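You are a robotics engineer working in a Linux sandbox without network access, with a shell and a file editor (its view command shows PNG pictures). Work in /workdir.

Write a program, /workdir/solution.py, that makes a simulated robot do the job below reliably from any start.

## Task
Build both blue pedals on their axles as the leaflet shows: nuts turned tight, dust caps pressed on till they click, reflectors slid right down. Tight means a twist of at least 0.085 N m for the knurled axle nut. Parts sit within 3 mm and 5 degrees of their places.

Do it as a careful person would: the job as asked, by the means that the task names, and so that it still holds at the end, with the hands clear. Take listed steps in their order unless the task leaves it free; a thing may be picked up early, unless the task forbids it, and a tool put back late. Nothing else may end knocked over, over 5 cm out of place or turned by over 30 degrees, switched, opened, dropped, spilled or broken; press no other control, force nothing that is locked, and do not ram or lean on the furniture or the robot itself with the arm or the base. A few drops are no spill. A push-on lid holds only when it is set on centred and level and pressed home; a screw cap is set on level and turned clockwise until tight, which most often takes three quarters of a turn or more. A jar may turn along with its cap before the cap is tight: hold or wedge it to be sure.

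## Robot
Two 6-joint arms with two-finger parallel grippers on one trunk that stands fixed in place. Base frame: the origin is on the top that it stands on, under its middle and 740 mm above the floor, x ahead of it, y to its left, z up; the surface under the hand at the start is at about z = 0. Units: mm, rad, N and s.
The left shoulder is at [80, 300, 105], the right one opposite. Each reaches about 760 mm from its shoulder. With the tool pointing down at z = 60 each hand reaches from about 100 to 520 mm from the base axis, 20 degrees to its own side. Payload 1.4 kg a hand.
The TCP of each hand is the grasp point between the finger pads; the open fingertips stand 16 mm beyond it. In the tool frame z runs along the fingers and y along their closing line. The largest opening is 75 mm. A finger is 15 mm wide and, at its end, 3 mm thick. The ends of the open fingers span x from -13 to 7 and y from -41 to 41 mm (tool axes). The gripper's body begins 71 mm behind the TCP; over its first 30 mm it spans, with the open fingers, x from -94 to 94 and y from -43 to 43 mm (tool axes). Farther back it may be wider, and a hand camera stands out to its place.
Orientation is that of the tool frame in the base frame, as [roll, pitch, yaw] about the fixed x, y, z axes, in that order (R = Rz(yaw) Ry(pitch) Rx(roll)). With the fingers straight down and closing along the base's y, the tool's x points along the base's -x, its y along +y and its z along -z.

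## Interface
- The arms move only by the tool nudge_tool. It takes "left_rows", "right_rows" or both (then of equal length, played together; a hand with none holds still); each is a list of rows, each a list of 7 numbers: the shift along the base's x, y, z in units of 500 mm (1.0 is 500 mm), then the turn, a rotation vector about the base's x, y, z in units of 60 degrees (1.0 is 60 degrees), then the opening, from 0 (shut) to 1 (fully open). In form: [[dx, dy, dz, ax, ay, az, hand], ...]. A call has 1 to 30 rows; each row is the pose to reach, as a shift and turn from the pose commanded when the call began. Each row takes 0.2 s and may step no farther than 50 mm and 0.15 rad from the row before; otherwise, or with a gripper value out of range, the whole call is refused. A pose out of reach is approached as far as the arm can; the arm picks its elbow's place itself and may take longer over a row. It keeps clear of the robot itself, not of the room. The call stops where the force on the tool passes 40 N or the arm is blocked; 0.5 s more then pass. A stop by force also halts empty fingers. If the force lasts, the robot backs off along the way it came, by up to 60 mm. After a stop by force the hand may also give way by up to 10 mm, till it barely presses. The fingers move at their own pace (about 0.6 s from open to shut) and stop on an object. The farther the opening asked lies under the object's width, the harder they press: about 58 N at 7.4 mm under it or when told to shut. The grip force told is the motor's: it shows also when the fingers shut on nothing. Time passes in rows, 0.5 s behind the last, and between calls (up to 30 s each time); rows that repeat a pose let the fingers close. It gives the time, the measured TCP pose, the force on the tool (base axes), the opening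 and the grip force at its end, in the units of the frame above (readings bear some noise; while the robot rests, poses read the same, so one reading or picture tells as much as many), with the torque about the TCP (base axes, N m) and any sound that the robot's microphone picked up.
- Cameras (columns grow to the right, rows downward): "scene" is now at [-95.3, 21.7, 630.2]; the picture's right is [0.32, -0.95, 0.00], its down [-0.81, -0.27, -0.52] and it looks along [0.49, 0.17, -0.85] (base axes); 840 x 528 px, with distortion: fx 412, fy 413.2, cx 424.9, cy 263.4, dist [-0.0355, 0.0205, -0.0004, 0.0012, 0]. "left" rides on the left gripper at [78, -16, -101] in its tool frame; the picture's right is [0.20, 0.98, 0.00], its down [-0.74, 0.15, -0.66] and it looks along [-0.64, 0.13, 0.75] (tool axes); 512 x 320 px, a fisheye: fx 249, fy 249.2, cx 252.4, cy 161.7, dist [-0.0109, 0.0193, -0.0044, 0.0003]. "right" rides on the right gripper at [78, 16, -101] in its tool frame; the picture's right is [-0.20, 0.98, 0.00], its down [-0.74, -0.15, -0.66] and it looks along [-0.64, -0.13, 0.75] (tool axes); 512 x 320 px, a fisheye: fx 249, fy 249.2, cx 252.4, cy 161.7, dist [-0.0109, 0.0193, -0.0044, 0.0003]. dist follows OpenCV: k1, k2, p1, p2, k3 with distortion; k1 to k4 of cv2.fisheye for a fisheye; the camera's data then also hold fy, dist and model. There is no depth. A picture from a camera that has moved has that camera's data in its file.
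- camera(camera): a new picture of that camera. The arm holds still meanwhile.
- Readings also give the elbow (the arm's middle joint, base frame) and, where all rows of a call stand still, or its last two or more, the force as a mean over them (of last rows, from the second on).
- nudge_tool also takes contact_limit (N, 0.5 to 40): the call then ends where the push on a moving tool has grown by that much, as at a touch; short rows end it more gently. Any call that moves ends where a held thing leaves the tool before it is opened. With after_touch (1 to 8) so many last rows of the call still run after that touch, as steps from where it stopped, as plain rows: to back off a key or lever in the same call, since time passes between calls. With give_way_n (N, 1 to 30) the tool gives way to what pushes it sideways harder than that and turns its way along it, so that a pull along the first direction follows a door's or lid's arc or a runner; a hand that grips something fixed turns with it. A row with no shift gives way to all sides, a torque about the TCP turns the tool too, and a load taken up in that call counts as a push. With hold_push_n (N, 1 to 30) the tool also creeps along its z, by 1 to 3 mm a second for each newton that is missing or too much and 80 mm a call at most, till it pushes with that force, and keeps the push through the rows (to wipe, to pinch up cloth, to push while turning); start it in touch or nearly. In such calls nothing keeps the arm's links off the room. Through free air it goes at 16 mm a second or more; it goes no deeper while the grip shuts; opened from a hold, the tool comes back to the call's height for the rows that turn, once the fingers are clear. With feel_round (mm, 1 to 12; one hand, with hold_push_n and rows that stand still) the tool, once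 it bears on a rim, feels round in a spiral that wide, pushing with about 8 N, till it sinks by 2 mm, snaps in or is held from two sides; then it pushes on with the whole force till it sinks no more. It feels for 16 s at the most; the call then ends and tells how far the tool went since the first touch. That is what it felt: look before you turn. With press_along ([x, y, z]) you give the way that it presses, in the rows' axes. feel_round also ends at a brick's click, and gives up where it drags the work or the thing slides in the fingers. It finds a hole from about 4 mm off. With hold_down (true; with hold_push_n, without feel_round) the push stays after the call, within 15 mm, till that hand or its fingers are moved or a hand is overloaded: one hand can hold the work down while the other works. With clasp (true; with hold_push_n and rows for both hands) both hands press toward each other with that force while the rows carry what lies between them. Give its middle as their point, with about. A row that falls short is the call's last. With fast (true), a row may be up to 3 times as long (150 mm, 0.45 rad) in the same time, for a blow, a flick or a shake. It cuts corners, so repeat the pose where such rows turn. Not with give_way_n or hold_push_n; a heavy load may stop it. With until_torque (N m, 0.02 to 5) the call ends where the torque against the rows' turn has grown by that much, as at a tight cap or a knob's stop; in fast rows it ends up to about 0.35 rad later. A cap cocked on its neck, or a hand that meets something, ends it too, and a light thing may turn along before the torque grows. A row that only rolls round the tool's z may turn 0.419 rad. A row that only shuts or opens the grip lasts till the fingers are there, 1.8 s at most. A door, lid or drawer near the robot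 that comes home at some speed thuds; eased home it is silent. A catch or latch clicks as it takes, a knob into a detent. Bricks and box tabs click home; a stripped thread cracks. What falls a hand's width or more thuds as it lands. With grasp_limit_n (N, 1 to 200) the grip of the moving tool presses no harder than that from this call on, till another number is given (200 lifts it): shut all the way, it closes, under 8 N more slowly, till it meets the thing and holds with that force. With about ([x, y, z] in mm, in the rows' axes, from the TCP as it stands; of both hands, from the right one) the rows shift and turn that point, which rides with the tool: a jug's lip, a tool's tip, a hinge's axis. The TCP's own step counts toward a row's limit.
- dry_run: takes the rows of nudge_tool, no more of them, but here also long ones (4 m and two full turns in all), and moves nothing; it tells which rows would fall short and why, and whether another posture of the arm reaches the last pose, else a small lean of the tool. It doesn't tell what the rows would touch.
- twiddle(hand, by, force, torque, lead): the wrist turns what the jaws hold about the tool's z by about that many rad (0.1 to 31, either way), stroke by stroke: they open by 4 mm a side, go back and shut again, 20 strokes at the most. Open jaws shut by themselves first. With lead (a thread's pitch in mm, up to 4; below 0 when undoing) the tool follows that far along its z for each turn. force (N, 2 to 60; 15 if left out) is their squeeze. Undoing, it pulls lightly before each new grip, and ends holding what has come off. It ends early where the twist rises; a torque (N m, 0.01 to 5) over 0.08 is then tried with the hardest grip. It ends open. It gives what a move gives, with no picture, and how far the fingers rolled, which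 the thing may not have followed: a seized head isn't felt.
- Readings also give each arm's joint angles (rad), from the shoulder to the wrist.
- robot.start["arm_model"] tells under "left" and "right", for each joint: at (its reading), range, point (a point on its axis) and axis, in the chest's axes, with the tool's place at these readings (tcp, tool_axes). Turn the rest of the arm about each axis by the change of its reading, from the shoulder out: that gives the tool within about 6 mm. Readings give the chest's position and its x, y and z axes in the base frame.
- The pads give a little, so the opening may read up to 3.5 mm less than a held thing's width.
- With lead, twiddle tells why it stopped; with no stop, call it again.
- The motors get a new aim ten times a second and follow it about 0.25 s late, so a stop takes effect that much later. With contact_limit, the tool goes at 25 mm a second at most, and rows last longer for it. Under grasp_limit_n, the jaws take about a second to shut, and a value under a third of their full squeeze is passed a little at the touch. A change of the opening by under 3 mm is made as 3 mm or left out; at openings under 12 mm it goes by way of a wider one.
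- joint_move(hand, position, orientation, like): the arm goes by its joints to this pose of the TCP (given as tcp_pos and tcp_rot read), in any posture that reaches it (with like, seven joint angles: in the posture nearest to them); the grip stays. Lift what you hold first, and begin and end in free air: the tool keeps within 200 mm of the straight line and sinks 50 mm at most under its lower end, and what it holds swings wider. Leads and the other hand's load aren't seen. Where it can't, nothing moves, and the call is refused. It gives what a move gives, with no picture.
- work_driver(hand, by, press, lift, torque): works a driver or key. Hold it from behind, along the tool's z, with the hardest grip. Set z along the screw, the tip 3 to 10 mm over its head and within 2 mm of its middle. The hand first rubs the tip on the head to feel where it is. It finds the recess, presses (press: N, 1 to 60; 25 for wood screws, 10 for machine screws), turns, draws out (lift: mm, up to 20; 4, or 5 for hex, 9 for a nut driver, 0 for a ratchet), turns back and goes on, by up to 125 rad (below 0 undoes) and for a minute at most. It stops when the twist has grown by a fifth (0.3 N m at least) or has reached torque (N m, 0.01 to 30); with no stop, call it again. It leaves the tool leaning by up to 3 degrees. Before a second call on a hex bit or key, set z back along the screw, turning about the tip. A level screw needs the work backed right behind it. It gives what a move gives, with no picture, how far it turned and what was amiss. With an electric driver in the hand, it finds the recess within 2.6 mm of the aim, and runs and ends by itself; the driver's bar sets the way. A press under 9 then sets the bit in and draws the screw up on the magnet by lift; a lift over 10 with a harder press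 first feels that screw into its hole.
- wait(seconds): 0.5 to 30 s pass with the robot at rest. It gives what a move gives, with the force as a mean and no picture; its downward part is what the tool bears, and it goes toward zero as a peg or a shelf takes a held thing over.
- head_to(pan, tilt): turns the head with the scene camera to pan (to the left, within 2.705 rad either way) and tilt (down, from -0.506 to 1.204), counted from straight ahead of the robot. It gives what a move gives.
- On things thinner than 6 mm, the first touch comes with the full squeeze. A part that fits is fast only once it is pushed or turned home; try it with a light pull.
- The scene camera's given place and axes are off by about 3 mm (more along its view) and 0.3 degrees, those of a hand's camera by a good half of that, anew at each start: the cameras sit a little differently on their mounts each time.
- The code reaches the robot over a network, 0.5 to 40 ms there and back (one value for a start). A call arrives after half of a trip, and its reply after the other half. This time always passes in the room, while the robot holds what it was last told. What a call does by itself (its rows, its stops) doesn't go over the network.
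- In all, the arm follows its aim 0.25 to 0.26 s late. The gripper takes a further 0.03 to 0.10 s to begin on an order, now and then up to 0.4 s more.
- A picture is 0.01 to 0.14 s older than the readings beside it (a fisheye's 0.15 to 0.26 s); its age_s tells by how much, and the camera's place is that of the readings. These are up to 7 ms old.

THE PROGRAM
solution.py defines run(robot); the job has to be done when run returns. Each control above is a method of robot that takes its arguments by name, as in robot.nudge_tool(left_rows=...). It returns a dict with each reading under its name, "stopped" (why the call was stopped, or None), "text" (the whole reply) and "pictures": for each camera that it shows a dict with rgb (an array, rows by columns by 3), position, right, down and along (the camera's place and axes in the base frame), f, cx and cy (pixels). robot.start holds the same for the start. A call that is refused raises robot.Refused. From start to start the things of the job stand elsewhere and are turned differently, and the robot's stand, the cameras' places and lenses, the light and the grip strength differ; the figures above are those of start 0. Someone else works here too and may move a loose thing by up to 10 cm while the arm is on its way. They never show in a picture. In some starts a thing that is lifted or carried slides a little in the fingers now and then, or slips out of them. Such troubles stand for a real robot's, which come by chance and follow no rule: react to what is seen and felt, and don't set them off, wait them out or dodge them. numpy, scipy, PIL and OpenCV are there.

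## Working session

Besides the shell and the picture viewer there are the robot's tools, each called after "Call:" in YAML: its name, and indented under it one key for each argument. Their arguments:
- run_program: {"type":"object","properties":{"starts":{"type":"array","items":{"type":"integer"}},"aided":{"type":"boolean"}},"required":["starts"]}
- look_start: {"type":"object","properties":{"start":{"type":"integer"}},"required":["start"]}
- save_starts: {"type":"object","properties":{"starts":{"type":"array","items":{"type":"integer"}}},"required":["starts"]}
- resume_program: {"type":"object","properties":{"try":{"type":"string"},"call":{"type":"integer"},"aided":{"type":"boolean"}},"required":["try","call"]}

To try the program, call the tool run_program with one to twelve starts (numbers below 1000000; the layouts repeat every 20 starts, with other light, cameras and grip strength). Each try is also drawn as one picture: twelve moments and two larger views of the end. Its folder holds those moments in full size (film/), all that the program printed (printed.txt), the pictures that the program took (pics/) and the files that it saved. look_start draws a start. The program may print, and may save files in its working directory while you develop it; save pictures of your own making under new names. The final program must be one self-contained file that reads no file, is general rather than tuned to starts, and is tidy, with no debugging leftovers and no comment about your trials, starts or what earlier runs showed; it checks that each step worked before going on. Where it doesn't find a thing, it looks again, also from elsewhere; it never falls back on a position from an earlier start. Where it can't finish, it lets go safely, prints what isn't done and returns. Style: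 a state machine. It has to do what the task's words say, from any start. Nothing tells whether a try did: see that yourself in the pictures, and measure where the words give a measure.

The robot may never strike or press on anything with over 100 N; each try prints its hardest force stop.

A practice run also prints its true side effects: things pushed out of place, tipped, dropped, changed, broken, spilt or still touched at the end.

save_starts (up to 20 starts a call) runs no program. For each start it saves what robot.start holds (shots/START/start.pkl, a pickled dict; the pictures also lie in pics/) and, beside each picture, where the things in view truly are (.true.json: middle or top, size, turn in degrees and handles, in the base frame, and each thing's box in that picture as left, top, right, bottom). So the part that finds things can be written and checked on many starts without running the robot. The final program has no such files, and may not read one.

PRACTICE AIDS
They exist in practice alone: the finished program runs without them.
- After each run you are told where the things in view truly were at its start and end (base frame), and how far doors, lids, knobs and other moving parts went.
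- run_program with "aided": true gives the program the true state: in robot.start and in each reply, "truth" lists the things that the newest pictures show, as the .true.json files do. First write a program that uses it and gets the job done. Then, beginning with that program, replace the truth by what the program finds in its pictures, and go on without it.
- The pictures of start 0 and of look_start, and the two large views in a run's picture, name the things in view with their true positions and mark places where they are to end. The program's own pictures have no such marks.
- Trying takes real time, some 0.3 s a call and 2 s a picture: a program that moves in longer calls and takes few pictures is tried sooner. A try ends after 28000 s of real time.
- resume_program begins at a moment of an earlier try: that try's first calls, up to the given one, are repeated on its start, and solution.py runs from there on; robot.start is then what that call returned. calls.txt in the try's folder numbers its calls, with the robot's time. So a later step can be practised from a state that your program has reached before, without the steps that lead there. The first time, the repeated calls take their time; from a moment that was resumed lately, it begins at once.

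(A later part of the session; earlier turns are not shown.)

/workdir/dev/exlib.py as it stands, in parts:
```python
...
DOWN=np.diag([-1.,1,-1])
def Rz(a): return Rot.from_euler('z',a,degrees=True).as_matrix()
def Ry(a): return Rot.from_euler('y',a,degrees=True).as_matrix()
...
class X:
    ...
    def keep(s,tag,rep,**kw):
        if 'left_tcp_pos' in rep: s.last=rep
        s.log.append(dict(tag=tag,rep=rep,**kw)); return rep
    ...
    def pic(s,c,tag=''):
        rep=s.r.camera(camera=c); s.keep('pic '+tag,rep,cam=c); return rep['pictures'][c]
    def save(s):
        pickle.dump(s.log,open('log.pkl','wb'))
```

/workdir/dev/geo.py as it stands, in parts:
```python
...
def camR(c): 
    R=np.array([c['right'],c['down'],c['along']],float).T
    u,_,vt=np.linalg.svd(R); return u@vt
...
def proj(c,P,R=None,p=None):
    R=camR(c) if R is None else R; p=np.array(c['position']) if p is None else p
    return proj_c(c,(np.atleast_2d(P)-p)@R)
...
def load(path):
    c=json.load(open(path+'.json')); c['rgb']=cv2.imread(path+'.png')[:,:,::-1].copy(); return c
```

```bash
cd /workdir; cat > dev/sheet.py <<'EOF'
import sys, cv2, numpy as np
def sheet(paths,out,cols=2,scale=1.5,crop=None,rot=False,labels=None):
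    ims=[]
    for i,p in enumerate(paths):
        im=cv2.imread(p) if isinstance(p,str) else p
        if crop: im=im[crop[1]:crop[3],crop[0]:crop[2]]
        if rot: im=im[::-1,::-1]
        im=cv2.resize(np.ascontiguousarray(im),None,fx=scale,fy=scale,interpolation=cv2.INTER_CUBIC)
        t=labels[i] if labels else (p.split('/')[-1][:-4] if isinstance(p,str) else str(i))
        cv2.putText(im,t,(4,14),0,0.5,(0,255,255),1,cv2.LINE_AA)
        ims.append(im)
    H=max(i.shape[0] for i in ims); W=max(i.shape[1] for i in ims)
    ims=[cv2.copyMakeBorder(i,0,H-i.shape[0],0,W-i.shape[1],0) for i in ims]
    while len(ims)%cols: ims.append(np.zeros_like(ims[0]))
    cv2.imwrite(out,np.vstack([np.hstack(ims[i:i+cols]) for i in range(0,len(ims),cols)]))
EOF
python3 -c "
import sys; sys.path.insert(0,'dev')
from sheet import *
d='runs/003_start0/pics/'
sheet([d+f'{i:03d}_left.png' for i in (8,14,21,24)],'v/a.png',rot=True,scale=1.8)
sheet([d+f'{i:03d}_left.png' for i in (30,33,37,43)],'v/b.png',rot=True,scale=1.8)
sheet([d+f'{i:03d}_right.png' for i in (51,58,62,68)],'v/c.png',rot=True,scale=1.8)
"
```

```text
(no output)
```

View /workdir/v/a.png

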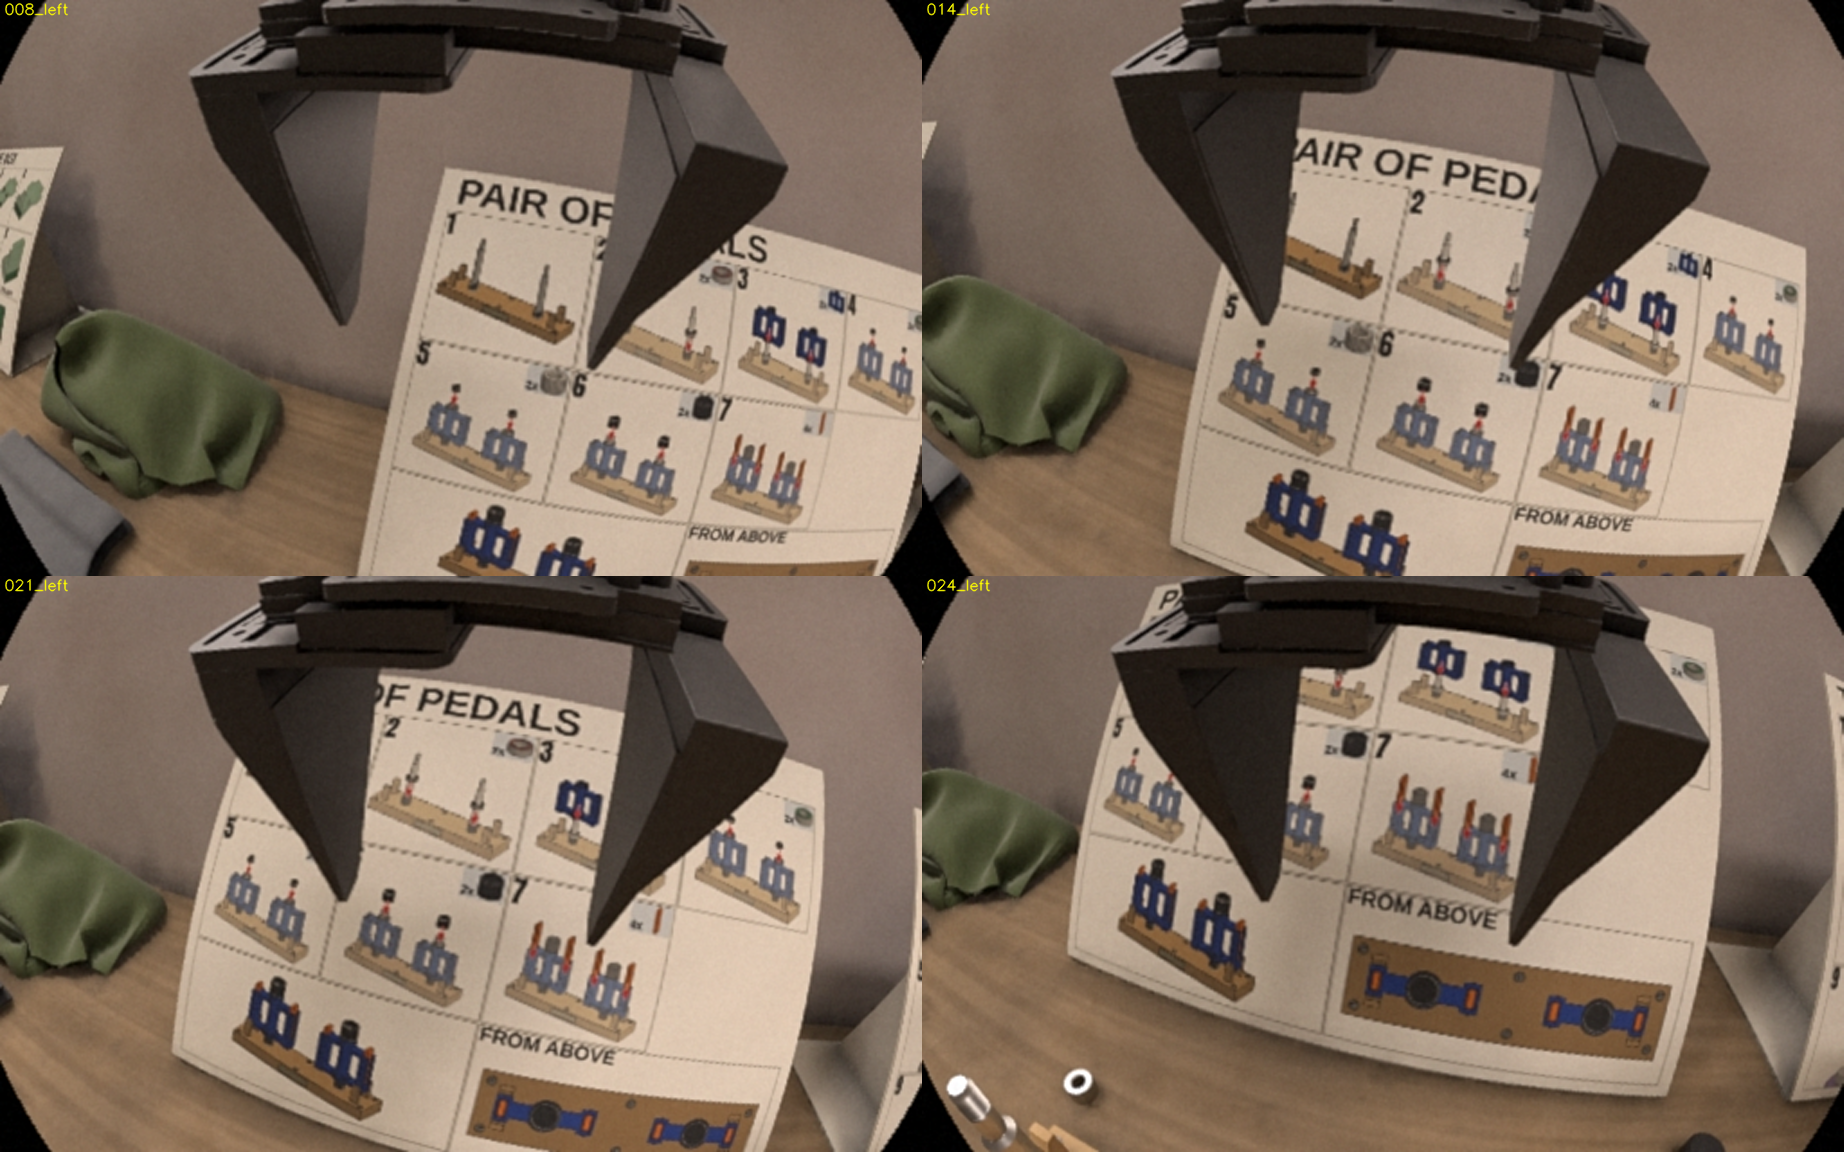

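View /workdir/v/b.png

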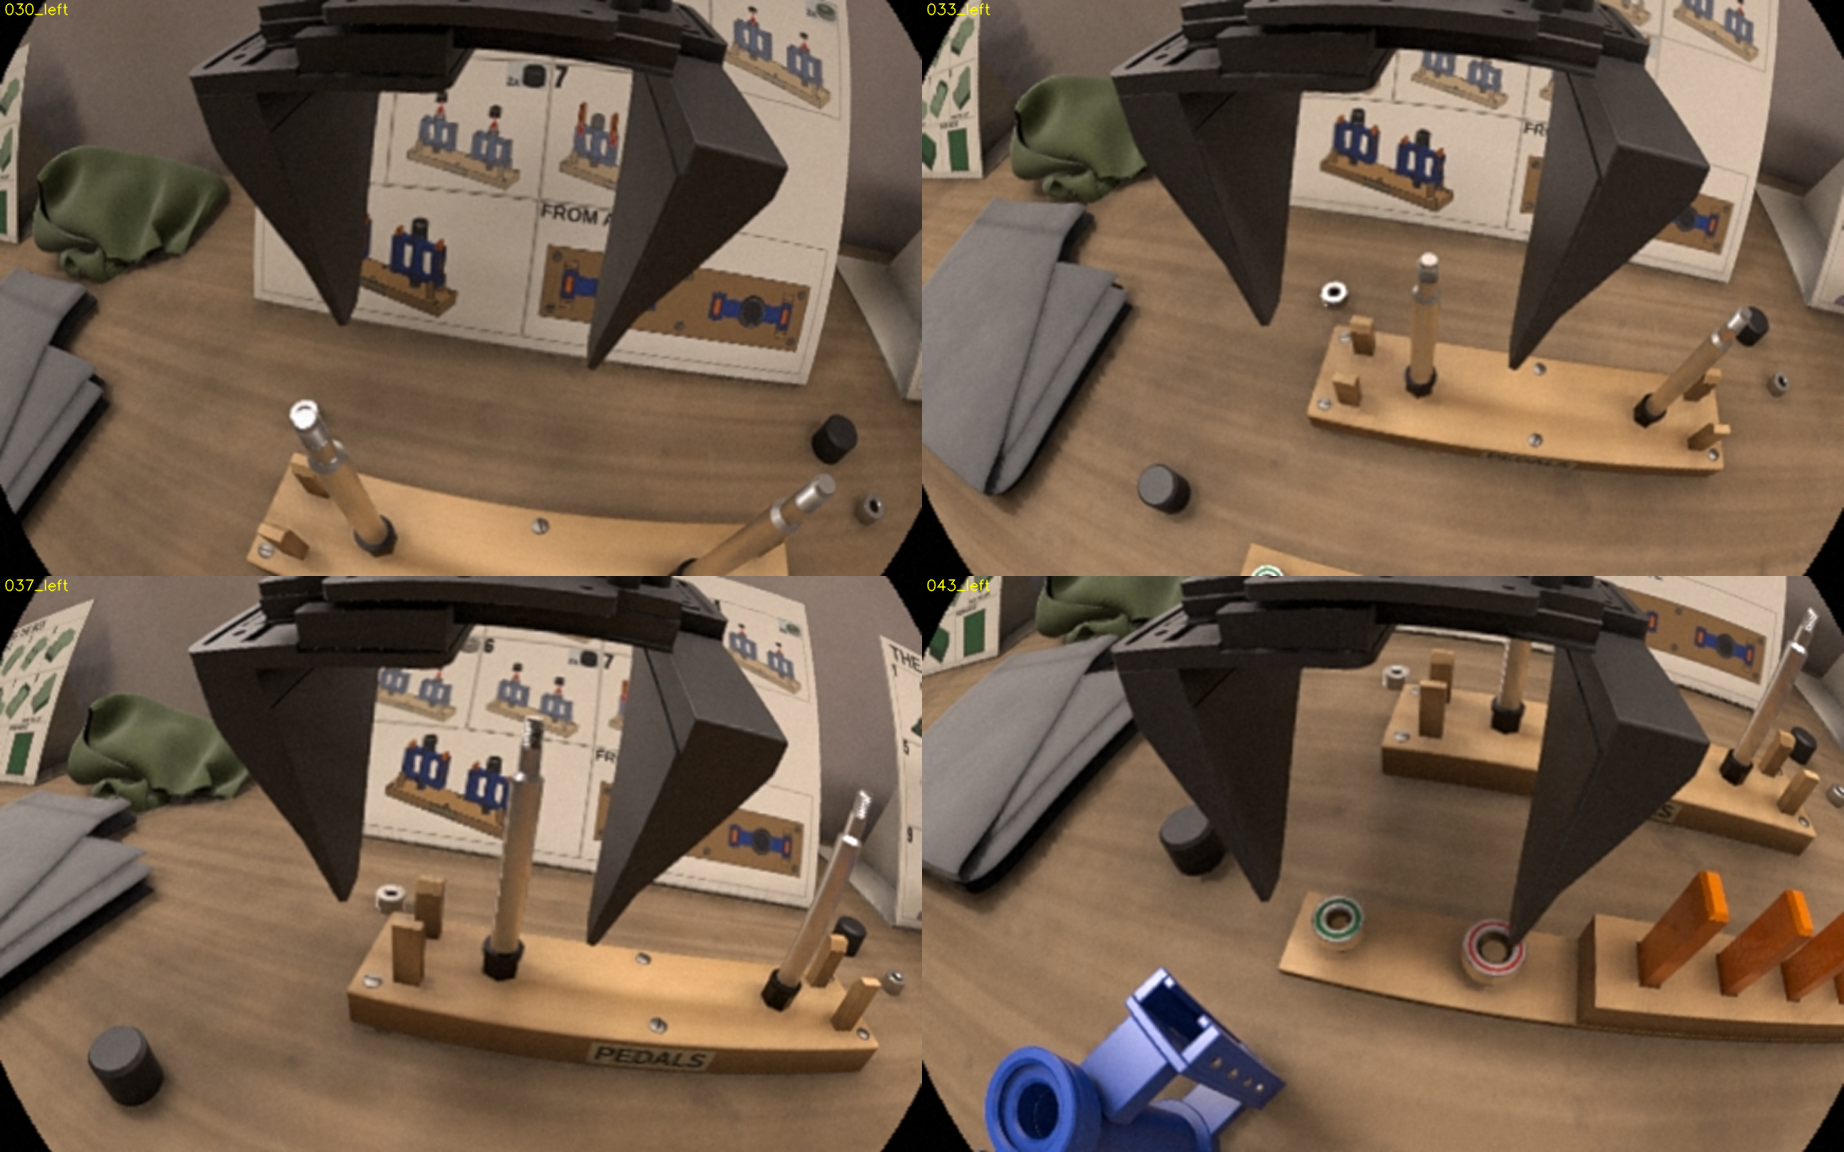

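View /workdir/v/c.png

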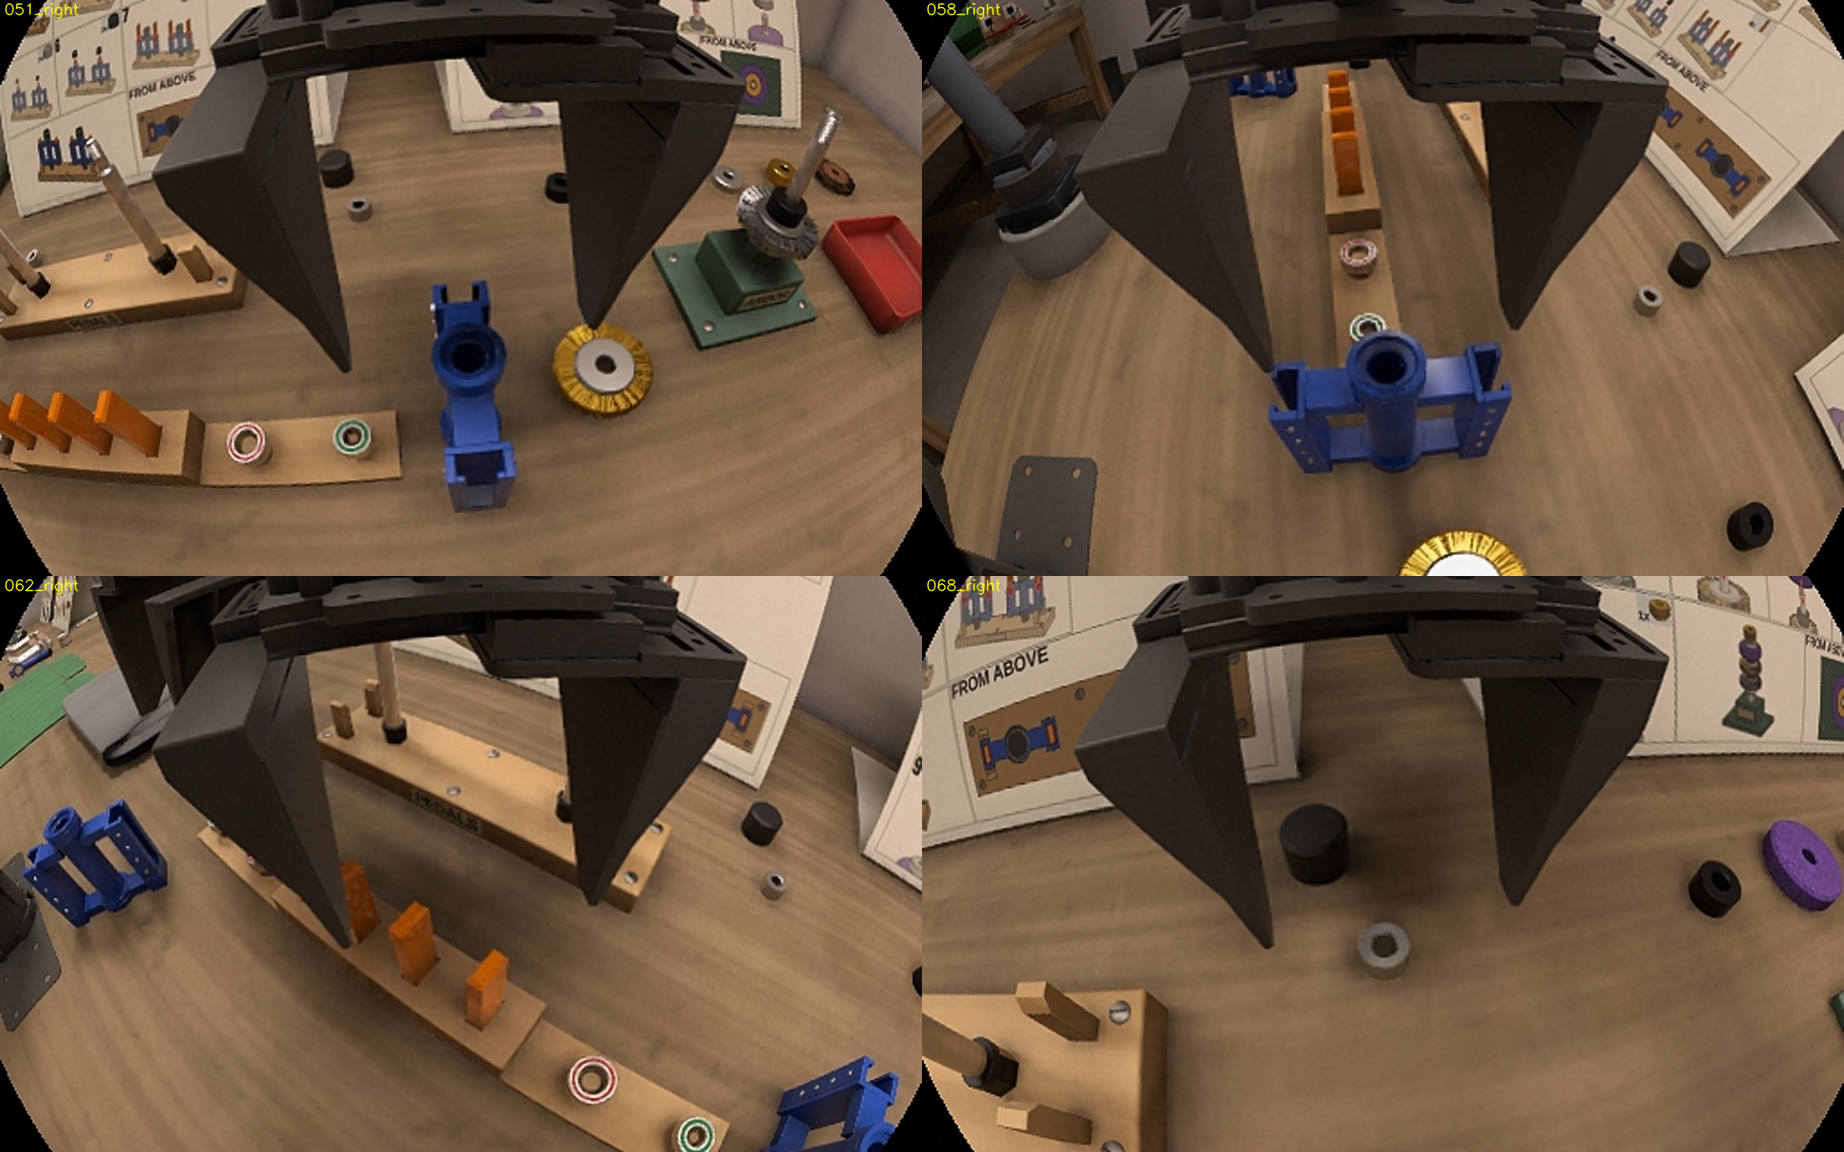

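```bash
cd /workdir; cat > dev/pnpbox.py <<'EOF'
import sys; sys.path.insert(0,'/workdir/dev')
from geo import *
from scipy.optimize import least_squares
np.set_printoptions(precision=2, suppress=True, linewidth=200)
def pts(t):
    c=np.array(t['centre']); s=np.array(t['size']); a=np.radians(t['yaw'])
    if 'reflector' in t['name'] or 'body' in t['name'] or 'board' in t['name']:
        P=np.array([[i,j,k] for i in(-.5,.5) for j in(-.5,.5) for k in(-.5,.5)])*s
        return c+P@Rot.from_euler('z',a).as_matrix().T
    th=np.linspace(0,2*np.pi,24,endpoint=False)
    return c+np.array([[s[0]/2*np.cos(x),s[0]/2*np.sin(x),k*s[2]] for x in th for k in(-.5,.5)])
def pnp(c,things):
    T=[t for t in things if 'box' in t and any(k in t['name'] for k in('bearing','nut','cap','reflector','spacer')) and -60<t['box'][0] and t['box'][2]<570 and -120<t['box'][1] and t['box'][3]<420]
    if len(T)<4: return None
    R0=camR(c); p0=np.array(c['position'])
    def res(x):
        R=Rot.from_rotvec(x[:3]).as_matrix()@R0; out=[]
        for t in T:
            uv=proj(c,pts(t),R,p0+x[3:]); b=np.r_[uv.min(0),uv.max(0)]-t['box']
            out+=[(b[0]+b[2])/2,(b[1]+b[3])/2]
        return np.array(out)
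    s=least_squares(res,np.zeros(6),loss='soft_l1',x_scale=[.01]*3+[1]*3)
    return s.x,np.sqrt(np.mean(s.fun**2)),len(T)
if __name__=='__main__':
    for i in range(20):
      s=pickle.load(open(f'shots/{i}/start.pkl','rb'))
      for h in ('left','right'):
        c=s['pictures'][h]; r=pnp(c,json.load(open(f'shots/{i}/pics/000_{h}.true.json'))['things'])
        if r is None: continue
        x=r[0]; tcp=np.array(s[h+'_tcp_pos']); p0=np.array(c['position'])
        print(i,h,'rot',np.degrees(x[:3]),'cam',x[3:],'tcp',p0+x[3:]+Rot.from_rotvec(x[:3]).apply(tcp-p0)-tcp,round(r[1],2),r[2])
    L=pickle.load(open('runs/003_start0/log.pkl','rb'))
    last=None
    for e in L:
        if 'left_tcp_pos' in e['rep']: last=e['rep']
        if e['tag'].startswith('pic') and e['cam']!='scene':
            h=e['cam']; c=e['rep']['pictures'][h]; tr=e['rep']['truth']
            tr=tr[h] if isinstance(tr,dict) and h in tr else tr
            r=pnp(c,tr['things'] if isinstance(tr,dict) else tr)
            if r is None: continue
            x=r[0]; tcp=np.array(last[h+'_tcp_pos']); p0=np.array(c['position'])
            print(h,tcp,'rot',np.degrees(x[:3]),'cam',x[3:],'tcp',p0+x[3:]+Rot.from_rotvec(x[:3]).apply(tcp-p0)-tcp,round(r[1],2),r[2])
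EOF
python3 dev/pnpbox.py; python3 -c "
import pickle
L=pickle.load(open('runs/003_start0/log.pkl','rb'))
e=[e for e in L if e['tag'].startswith('pic')][9]; print(e['rep']['truth']); print(L[2]['rep']['truth'])" | cut -c1-1500
```

```text
0 left rot [-1.57  0.33  0.58] cam [-3.77  1.1  -1.02] tcp [-4.51 -0.93 -1.86] 2.03 5
0 right rot [2.88 0.83 3.4 ] cam [ 1.49 -8.81  1.68] tcp [0.61 0.86 0.08] 1.06 6
1 left rot [-5.52 -3.85  0.19] cam [-16.17  21.82 -18.1 ] tcp [ -9.45  12.39 -13.7 ] 2.16 8
1 right rot [-0.6   1.8   5.11] cam [ 1.21 -7.39  3.76] tcp [-1.03 -1.72  1.49] 0.53 5
3 right rot [-1.62  1.17 -0.93] cam [4.52 9.94 3.3 ] tcp [2.18 5.85 2.23] 0.84 4
4 right rot [ 0.84  5.48 -2.85] cam [13.02 -1.21  6.99] tcp [ 2.34 -3.3  -0.18] 0.3 5
6 right rot [1.27 1.18 3.14] cam [-2.54 -5.65  6.94] tcp [-4.04  0.79  5.13] 1.47 6
7 left rot [-8.3   2.74 -2.64] cam [12.41 30.92 -4.65] tcp [ 7.66 12.25 -9.06] 2.38 5
7 right rot [-0.84 -1.27 -0.42] cam [-3.02  3.92  0.67] tcp [-0.92  1.89  2.65] 0.18 4
8 right rot [-0.97  0.47  1.81] cam [0.79 0.01 3.58] tcp [0.4  0.76 3.18] 0.07 4
10 left rot [ 1.16 -4.46  2.87] cam [-15.18  -8.05   0.78] tcp [-8.36 -1.97  7.47] 0.38 4
10 right rot [-0.38  2.77  2.08] cam [ 7.23 -4.8   4.  ] tcp [ 2.74 -2.78  0.47] 1.12 4
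12 left rot [3.02 0.5  1.26] cam [  2.99 -11.34  -4.83] tcp [ 1.68 -4.24 -4.5 ] 2.24 4
12 right rot [ 1.69  0.89 -2.51] cam [ 5.02 -1.08  1.38] tcp [ 2.8  -1.43 -0.24] 2.22 5
13 right rot [ 0.91 -2.04 -1.18] cam [-2.68 -0.14 -1.56] tcp [ 0.57 -0.18  1.01] 0.28 4
15 left rot [-4.4   4.9   2.17] cam [18.17 11.47  1.99] tcp [ 8.61  6.05 -5.14] 3.93 6
15 right rot [-0.06  1.53  1.27] cam [4.39 0.85 3.54] tcp [1.98 2.44 1.52] 0.06 5
16 right rot [-0.62  2.12  4.11] cam [ 5.5  -7.39  1.64] tcp [ 2.58 -3.09 -1.02] 1.48 6
17 left rot [ 4.23  2.04 -1.21] cam [ 5.85 -8.05  8.97] tcp [ 2.58 -2.05  7.64] 2.38 4
17 right rot [ 3.29 -0.31  0.57] cam [ 11.27 -17.39  -2.19] tcp [ 11.92 -10.82  -2.39] 1.53 4
18 left rot [-8.75 -7.53  0.06] cam [-21.64  32.68 -18.43] tcp [-8.8  17.84 -8.52] 2.17 5
18 right rot [1.33 1.77 1.12] cam [ 0.81 -5.09  4.71] tcp [-2.11 -1.23  2.09] 0.99 6
19 left rot [ 3.65 -6.92 -1.92] cam [-41.82  -8.28  10.66] tcp [-29.53  -4.91  21.9 ] 3.39 6
[{'name': 'large red bearing', 'centre': [256.0, 127.0, 17.0], 'size': [22.0, 22.0, 8.0], 'yaw': -90.0, 'tilt': 0, 'foot_top_z': [13.0, 21.0]}, {'name': 'pedal body', 'centre': [165.0, 217.0, 39.0], 'size': [87.0, 30.0, 78.0], 'yaw': 153.0, 'tilt': 0, 'foot_top_z': [0.0, 78.0]}, {'name': 'small green bearing', 'centre': [256.0, 182.0, 17.0], 'size': [19.0, 19.0, 7.0], 'yaw': -90.0, 'tilt': 0, 'foot_top_z': [13.0, 20.0]}, {'name': 'pedal reflector', 'centre': [255.0, 71.0, 37.0], 'size': [7.0, 16.0, 64.0], 'yaw': -90.0, 'tilt': 0, 'foot_top_z': [5.0, 69.0]}, {'name': 'pedal reflector', 'centre': [255.0, 35.0, 37.0], 'size': [7.0, 16.0, 64.0], 'yaw': -90.0, 'tilt': 0, 'foot_top_z': [5.0, 69.0]}, {'name': 'large red bearing', 'centre': [254.0, -93.0, 17.0], 'size': [22.0, 22.0, 8.0], 'yaw': -90.0, 'tilt': 0, 'foot_top_z': [13.0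, 21.0]}, {'name': 'pedal body', 'centre': [258.0, -205.0, 39.0], 'size': [87.0, 30.0, 78.0], 'yaw': 177.0, 'tilt': 0, 'foot_top_z': [0.0, 78.0]}, {'name': 'small green bearing', 'centre': [253.0, -148.0, 17.0], 'size': [19.0, 19.0, 7.0], 'yaw': -90.0, 'tilt': 0, 'foot_top_z': [13.0, 20.0]}, {'name': 'pedal reflector', 'centre': [255.0, -1.0, 37.0], 'size': [7.0, 16.0, 64.0], 'yaw': -90.0, 'tilt': 0, 'foot_top_z': [5.0, 69.0]}, {'name': 'pedal reflector', 'centre': [254.0, -37.0, 37.0], 'size': [7.0, 16.0, 64.0], 'yaw': -90.0, 'tilt': 0, 'foot_top_z': [5.0, 69.0]}, {'name': 'knurled axle nut', 'centre': [448.0, 201.0, 6.0], 'size': [18.0, 18.0, 11.0], 'yaw
[{'name': 'large red bearing', 'centre': [256.0, 127.0, 17.0], 'size': [22.0, 22.0, 8.0], 'yaw': -90.0, 'tilt': 0, 'foot_top_z': [13.0, 21.0]}, {'name': 'pedal body', 'centre': [165.0, 217.0, 39.0], 'size': [87.0, 30.0, 78.0], 'yaw': 153.0, 'tilt': 0, 'foot_top_z': [0.0, 78.0]}, {'name': 'small green bearing', 'centre': [256.0, 182.0, 17.0], 'size': [19.0, 19.0, 7.0], 'yaw': -90.0, 'tilt': 0, 'foot_top_z': [13.0, 20.0]}, {'name': 'pedal reflector', 'centre': [255.0, 71.0, 37.0], 'size': [7.0, 16.0, 64.0], 'yaw': -90.0, 'tilt': 0, 'foot_top_z': [5.0, 69.0]}, {'name': 'pedal reflector', 'centre': [255.0, 35.0, 37.0], 'size': [7.0, 16.0, 64.0], 'yaw': -90.0, 'tilt': 0, 'foot_top_z': [5.0, 69.0]}, {'name': 'large red bearing', 'centre': [254.0, -93.0, 17.0], 'size': [22.0, 22.0, 8.0], 'yaw': -90.0, 'tilt': 0, 'foot_top_z': [13.0, 21.0]}, {'name': 'pedal body', 'centre': [258.0, -205.0, 39.0], 'size': [87.0, 30.0, 78.0], 'yaw': 177.0, 'tilt': 0, 'foot_top_z': [0.0, 78.0]}, {'name': 'small green bearing', 'centre': [253.0, -148.0, 17.0], 'size': [19.0, 19.0, 7.0], 'yaw': -90.0, 'tilt': 0, 'foot_top_z': [13.0, 20.0]}, {'name':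 'pedal reflector', 'centre': [255.0, -1.0, 37.0], 'size': [7.0, 16.0, 64.0], 'yaw': -90.0, 'tilt': 0, 'foot_top_z': [5.0, 69.0]}, {'name': 'pedal reflector', 'centre': [254.0, -37.0, 37.0], 'size': [7.0, 16.0, 64.0], 'yaw': -90.0, 'tilt': 0, 'foot_top_z': [5.0, 69.0]}, {'name': 'knurled axle nut', 'centre': [448.0, 201.0, 6.0], 'size': [18.0, 18.0, 11.0], 'yaw
```

```bash
cd /workdir; cat > dev/kin.py <<'EOF'
import numpy as np, pickle
from scipy.spatial.transform import Rotation as Rot
J=[0,1,3,4,5,6]
def rodr(a,t):
    K=np.array([[0,-a[2],a[1]],[a[2],0,-a[0]],[-a[1],a[0],0]]); return np.eye(3)+np.sin(t)*K+(1-np.cos(t))*K@K
class Kin:
    def __init__(s,start,h):
        m=start['arm_model'][h]; c=np.array([0,0,105.])
        s.at=np.array(m['at'])[J]; s.rng=np.array(m['range'])[J]
        s.pt=np.array(m['point'])[J]+c; s.ax=np.array(m['axis'])[J]; s.ax/=np.linalg.norm(s.ax,axis=1)[:,None]
        s.tcp=np.array(m['tcp'])+c; u,_,vt=np.linalg.svd(np.array(m['tool_axes']).T); s.R=u@vt
    def fk(s,q,jac=False):
        R=np.eye(3); t=np.zeros(3); A=[];P=[]
        for i in range(6):
            A.append(R@s.ax[i]); P.append(R@s.pt[i]+t)
            Ri=rodr(s.ax[i],q[i]-s.at[i]); t=t+R@(s.pt[i]-Ri@s.pt[i]); R=R@Ri
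        p=R@s.tcp+t
        if jac:
            A=np.array(A);P=np.array(P); return p,R@s.R,np.vstack([np.cross(A,p-P).T,A.T])
        return p,R@s.R
    def ik(s,p,R,q=None):
        if q is None:
            q=s.at.copy(); az=np.arctan2(p[1]-s.pt[0][1],p[0]-s.pt[0][0]); q[0]=az*s.ax[0][2]
            yaw=np.arctan2(-R[1,0],-R[0,0]); d=(yaw-az+np.pi)%(2*np.pi)-np.pi; q[5]=d*np.sign(s.ax[5][2])
        q=np.array(q,float)
        for _ in range(60):
            p0,R0,Jm=s.fk(q,True); e=np.r_[p-p0,Rot.from_matrix(R@R0.T).as_rotvec()]
            if np.abs(e[:3]).max()<1e-3 and np.abs(e[3:]).max()<1e-5: return q
            dq=np.linalg.lstsq(Jm,e,rcond=None)[0]; q=q+dq*min(1,0.3/np.abs(dq).max())
        return None
    def margin(s,q): return -9 if q is None else min((q-s.rng[:,0]).min(),(s.rng[:,1]-q).min())
def pose(r,h): return np.array(r[h+'_tcp_pos']),Rot.from_euler('xyz',r[h+'_tcp_rot']).as_matrix()
def joints(r,h): return np.array(r[h+'_joint angles'])[J]
EOF
python3 -c "
import sys; sys.path.insert(0,'dev')
from kin import *
np.set_printoptions(precision=3, suppress=True, linewidth=200)
L=pickle.load(open('runs/003_start0/log.pkl','rb'))
K={h:Kin(L[0]['rep'],h) for h in ('left','right')}
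for e in L[::4]:
    if e['tag']=='nudge':
        h=e['h']; r=e['rep']; p,R=K[h].fk(joints(r,h)); p1,R1=pose(r,h)
        print(h,p-p1,np.degrees(Rot.from_matrix(R@R1.T).as_rotvec()))
from exlib import *
k=K['left']
for tilt in (0,5,10,20,30):
  for yaw in (0,-60,-90,-110):
    out=[]
    for z in (10,60,120,135,150,180,210):
        best=0
        for r in range(200,700,5):
            if k.margin(k.ik(np.array([60+r,300,z]),Ry(-tilt)@Rz(yaw)@DOWN))>0.03: best=r
            elif best: break
        out.append(best)
    print(tilt,yaw,out)
"

```

```text
left [ 0.195 -0.656  0.108] [-0.072 -0.018 -0.051]
left [0.433 0.105 0.049] [ 0.042 -0.043 -0.036]
left [-0.28  -0.274  0.05 ] [-0.008  0.    -0.028]
left [ 0.188 -0.129 -0.292] [ 0.027  0.037 -0.017]
left [0.393 0.218 0.495] [-0.038 -0.047  0.157]
left [0.062 0.021 0.217] [-0.021 -0.04  -0.081]
left [-0.278 -0.035  0.088] [ 0.017  0.055 -0.07 ]
left [ 0.044  0.165 -0.134] [-0.043 -0.007  0.152]
right [ 0.078  0.335 -0.246] [ 0.082  0.002 -0.033]
right [0.184 0.335 0.224] [ 0.049 -0.107  0.013]
right [-0.409 -0.064 -0.055] [-0.096  0.152  0.016]
0 0 [465, 440, 380, 360, 330, 0, 0]
0 -60 [485, 460, 400, 380, 350, 0, 0]
0 -90 [510, 480, 420, 400, 370, 0, 0]
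0 -110 [525, 495, 435, 415, 385, 0, 0]
5 0 [490, 465, 420, 400, 380, 315, 0]
5 -60 [510, 490, 440, 425, 405, 340, 0]
5 -90 [530, 510, 465, 445, 425, 365, 0]
5 -110 [550, 525, 480, 465, 445, 385, 0]
10 0 [510, 490, 450, 440, 420, 375, 275]
10 -60 [530, 515, 475, 460, 445, 405, 320]
10 -90 [555, 535, 500, 485, 470, 430, 360]
10 -110 [570, 555, 515, 505, 490, 450, 385]
20 0 [555, 535, 505, 500, 485, 460, 425]
20 -60 [575, 560, 530, 520, 510, 485, 455]
20 -90 [595, 580, 555, 545, 535, 515, 480]
20 -110 [615, 600, 570, 565, 555, 535, 505]
30 0 [600, 580, 555, 545, 535, 515, 490]
30 -60 [620, 605, 575, 570, 560, 540, 520]
30 -90 [640, 625, 600, 595, 585, 565, 545]
30 -110 [655, 640, 620, 610, 605, 585, 565]
```

```bash
cd /workdir; python3 -c "
import sys; sys.path.insert(0,'dev')
from geo import *
from sheet import *
ims=[]
for i in range(20):
    c=load(f'shots/{i}/pics/000_scene')
    X,Y=np.meshgrid(np.arange(620,60,-1.5),np.arange(420,-380,-1.5),indexing='ij')
    uv=proj(c,np.c_[X.ravel(),Y.ravel(),np.full(X.size,17)]).reshape(*X.shape,2).astype(np.float32)
    im=cv2.remap(c['rgb'],uv[...,0],uv[...,1],cv2.INTER_CUBIC)[:,:,::-1].copy()
    for x in range(100,620,100): cv2.line(im,(0,int((620-x)/1.5)),(8,int((620-x)/1.5)),(0,255,0),1)
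    ims.append(im)
sheet(ims,'v/a.png',cols=4,scale=0.9)
"

```

```text
(no output)
```

View /workdir/v/a.png

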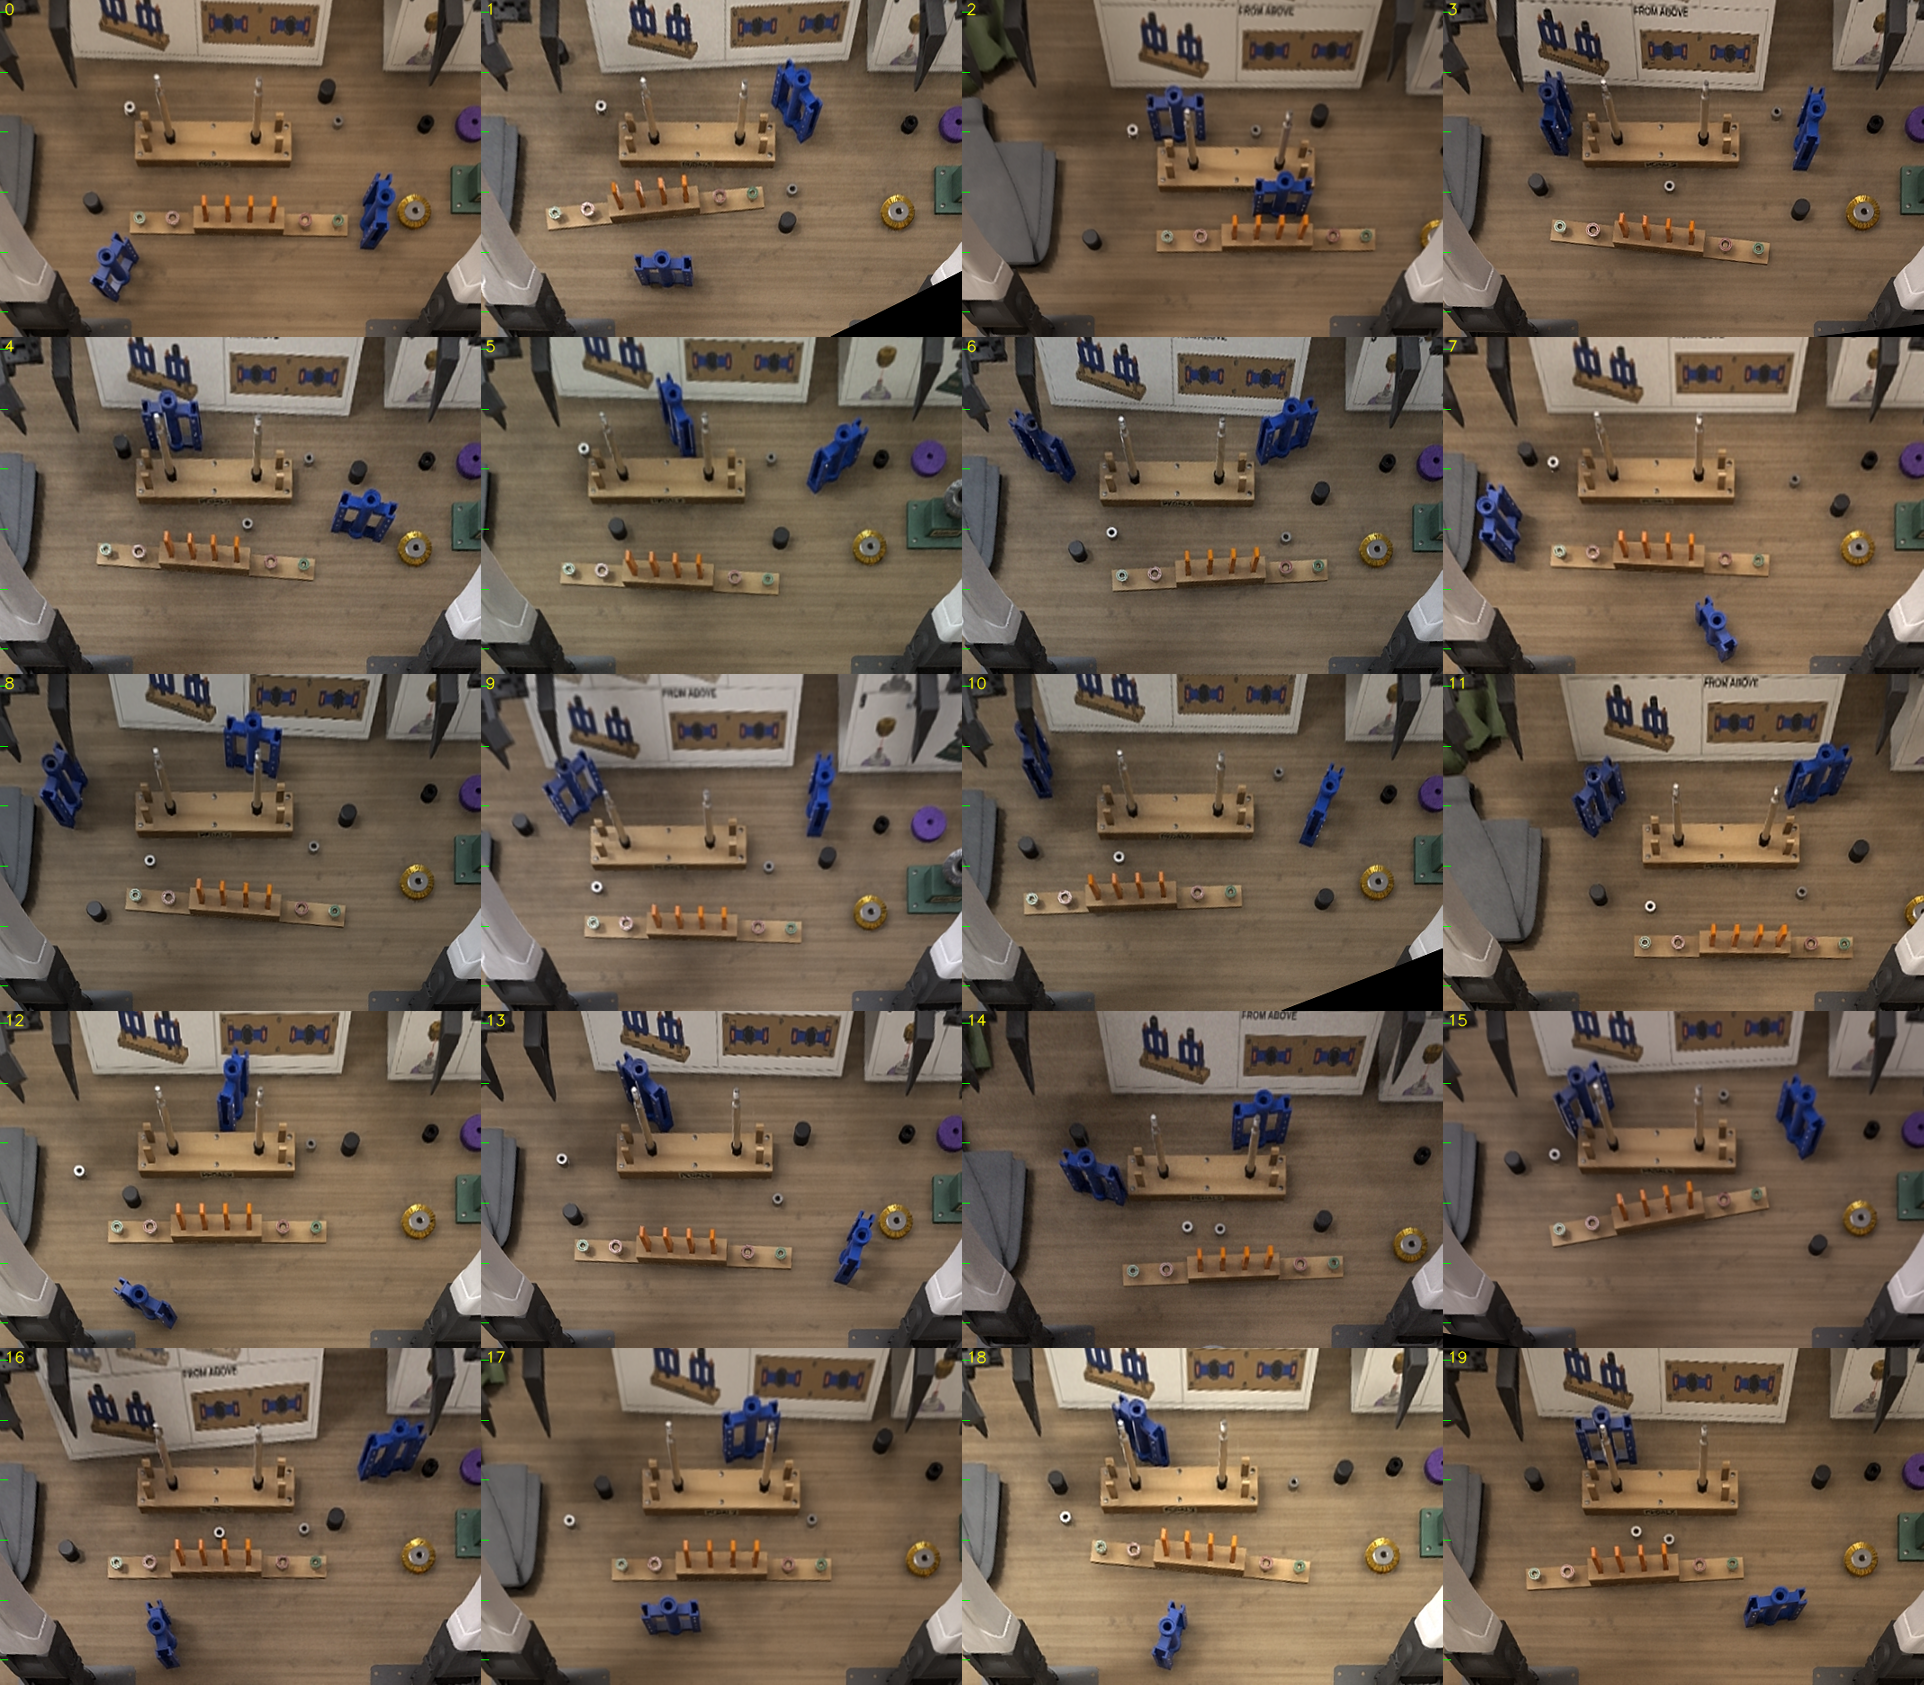

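```bash
cd /workdir; cat > dev/exlib2.py <<'EOF'
class Y(X):
    def __init__(s,robot):
        super().__init__(robot); s.K={h:Kin(robot.start,h) for h in('left','right')}; s.qc={}
    def jm(s,h,p,R):
        r=s.keep('jm',s.r.joint_move(hand=h,position=[float(v) for v in p],orientation=[float(v) for v in Rot.from_matrix(R).as_euler('xyz')]),h=h)
        s.qc[h]=s.K[h].ik(np.array(p,float),R); s.log[-1]['qc']=s.qc[h].copy(); return r
    def toq(s,h,q,n=None,hold=0,op=None,tag='toq',**kw):
        k=s.K[h]; q0=s.qc[h]; p0,R0=k.fk(q0); p1,R1=k.fk(q)
        if op is not None: s.open[h]=op
        if n is None: n=int(max(1,np.ceil(np.linalg.norm(p1-p0)/30),np.ceil(np.linalg.norm(Rot.from_matrix(R1@R0.T).as_rotvec())/0.1)))
        rows=[]
        for i in range(n):
            p,R=k.fk(q0+(q-q0)*(i+1)/n); rows.append([float(v) for v in np.r_[(p-p0)/500,Rot.from_matrix(R@R0.T).as_rotvec()/np.radians(60),min(1,s.open[h])]])
        rows+=[rows[-1]]*hold
        r=s.keep(tag,s.r.nudge_tool(**{h+'_rows':rows},**kw),h=h,qc=q.copy(),n=n,hold=hold); s.qc[h]=q.copy()
        ex=[l for l in r['text'].split('\n') if not l.startswith(('left_','right_','chest','head','time','left joints','right joints'))]
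        if ex: print(ex)
        return r
EOF
cat > dev/e2.py <<'EOF'
def run(robot):
    import time
    x=Y(robot); rng=np.random.default_rng(0)
    def lean(t,yaw): return Rz(yaw)@Ry(-t)@DOWN
    x.jm('left',(400,290,170),lean(15,0)); x.jm('right',(400,-290,170),lean(15,0))
    h='left'; k=x.K[h]
    q0=k.ik(np.array([380,135,190.]),lean(25,-25)); x.toq(h,q0)
    for d in list(np.arange(0,.06,.004))+list(np.arange(.06,-.06,-.004))+list(np.arange(-.06,0.001,.004)):
        x.toq(h,q0+d*np.array([1,.5,.5,1,1,1]),tag='sweep')
    for i in range(4): x.keep('wait',robot.wait(seconds=2),h=h,qc=x.qc[h].copy())
    for i in range(40):
        x.toq(h,q0+rng.uniform(-1,1,6)*np.array([.04,.03,.03,.06,.06,.06]),n=int(rng.choice([1,3])),hold=int(rng.choice([0,2])),tag='rand')
    for h,sg in(('left',1),('right',-1)):
        k=x.K[h]; n=0
        while n<36:
            p=np.array([rng.uniform(230,400),rng.uniform(-60,230) if sg>0 else rng.uniform(-200,100),rng.uniform(170,220)])
            az=np.degrees(np.arctan2(p[1]-300*sg,p[0]-60))
            R=lean(rng.uniform(0,25),az+rng.uniform(-70,70)); q=k.ik(p,R)
            if k.margin(q)<0.08: continue
            q1=x.qc[h]
            if min(k.fk(q1+(q-q1)*t)[0][2] for t in np.linspace(0,1,8))<165: continue
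            x.toq(h,q,tag='cal'); x.pic(h,'cal'); n+=1
        x.toq(h,k.ik(np.array([300,330*sg,200.]),lean(15,0)))
    x.pic('scene')
    x.save()
EOF
cat dev/exlib.py dev/kin.py dev/exlib2.py dev/e2.py > solution.py
```

```text
(no output)
```

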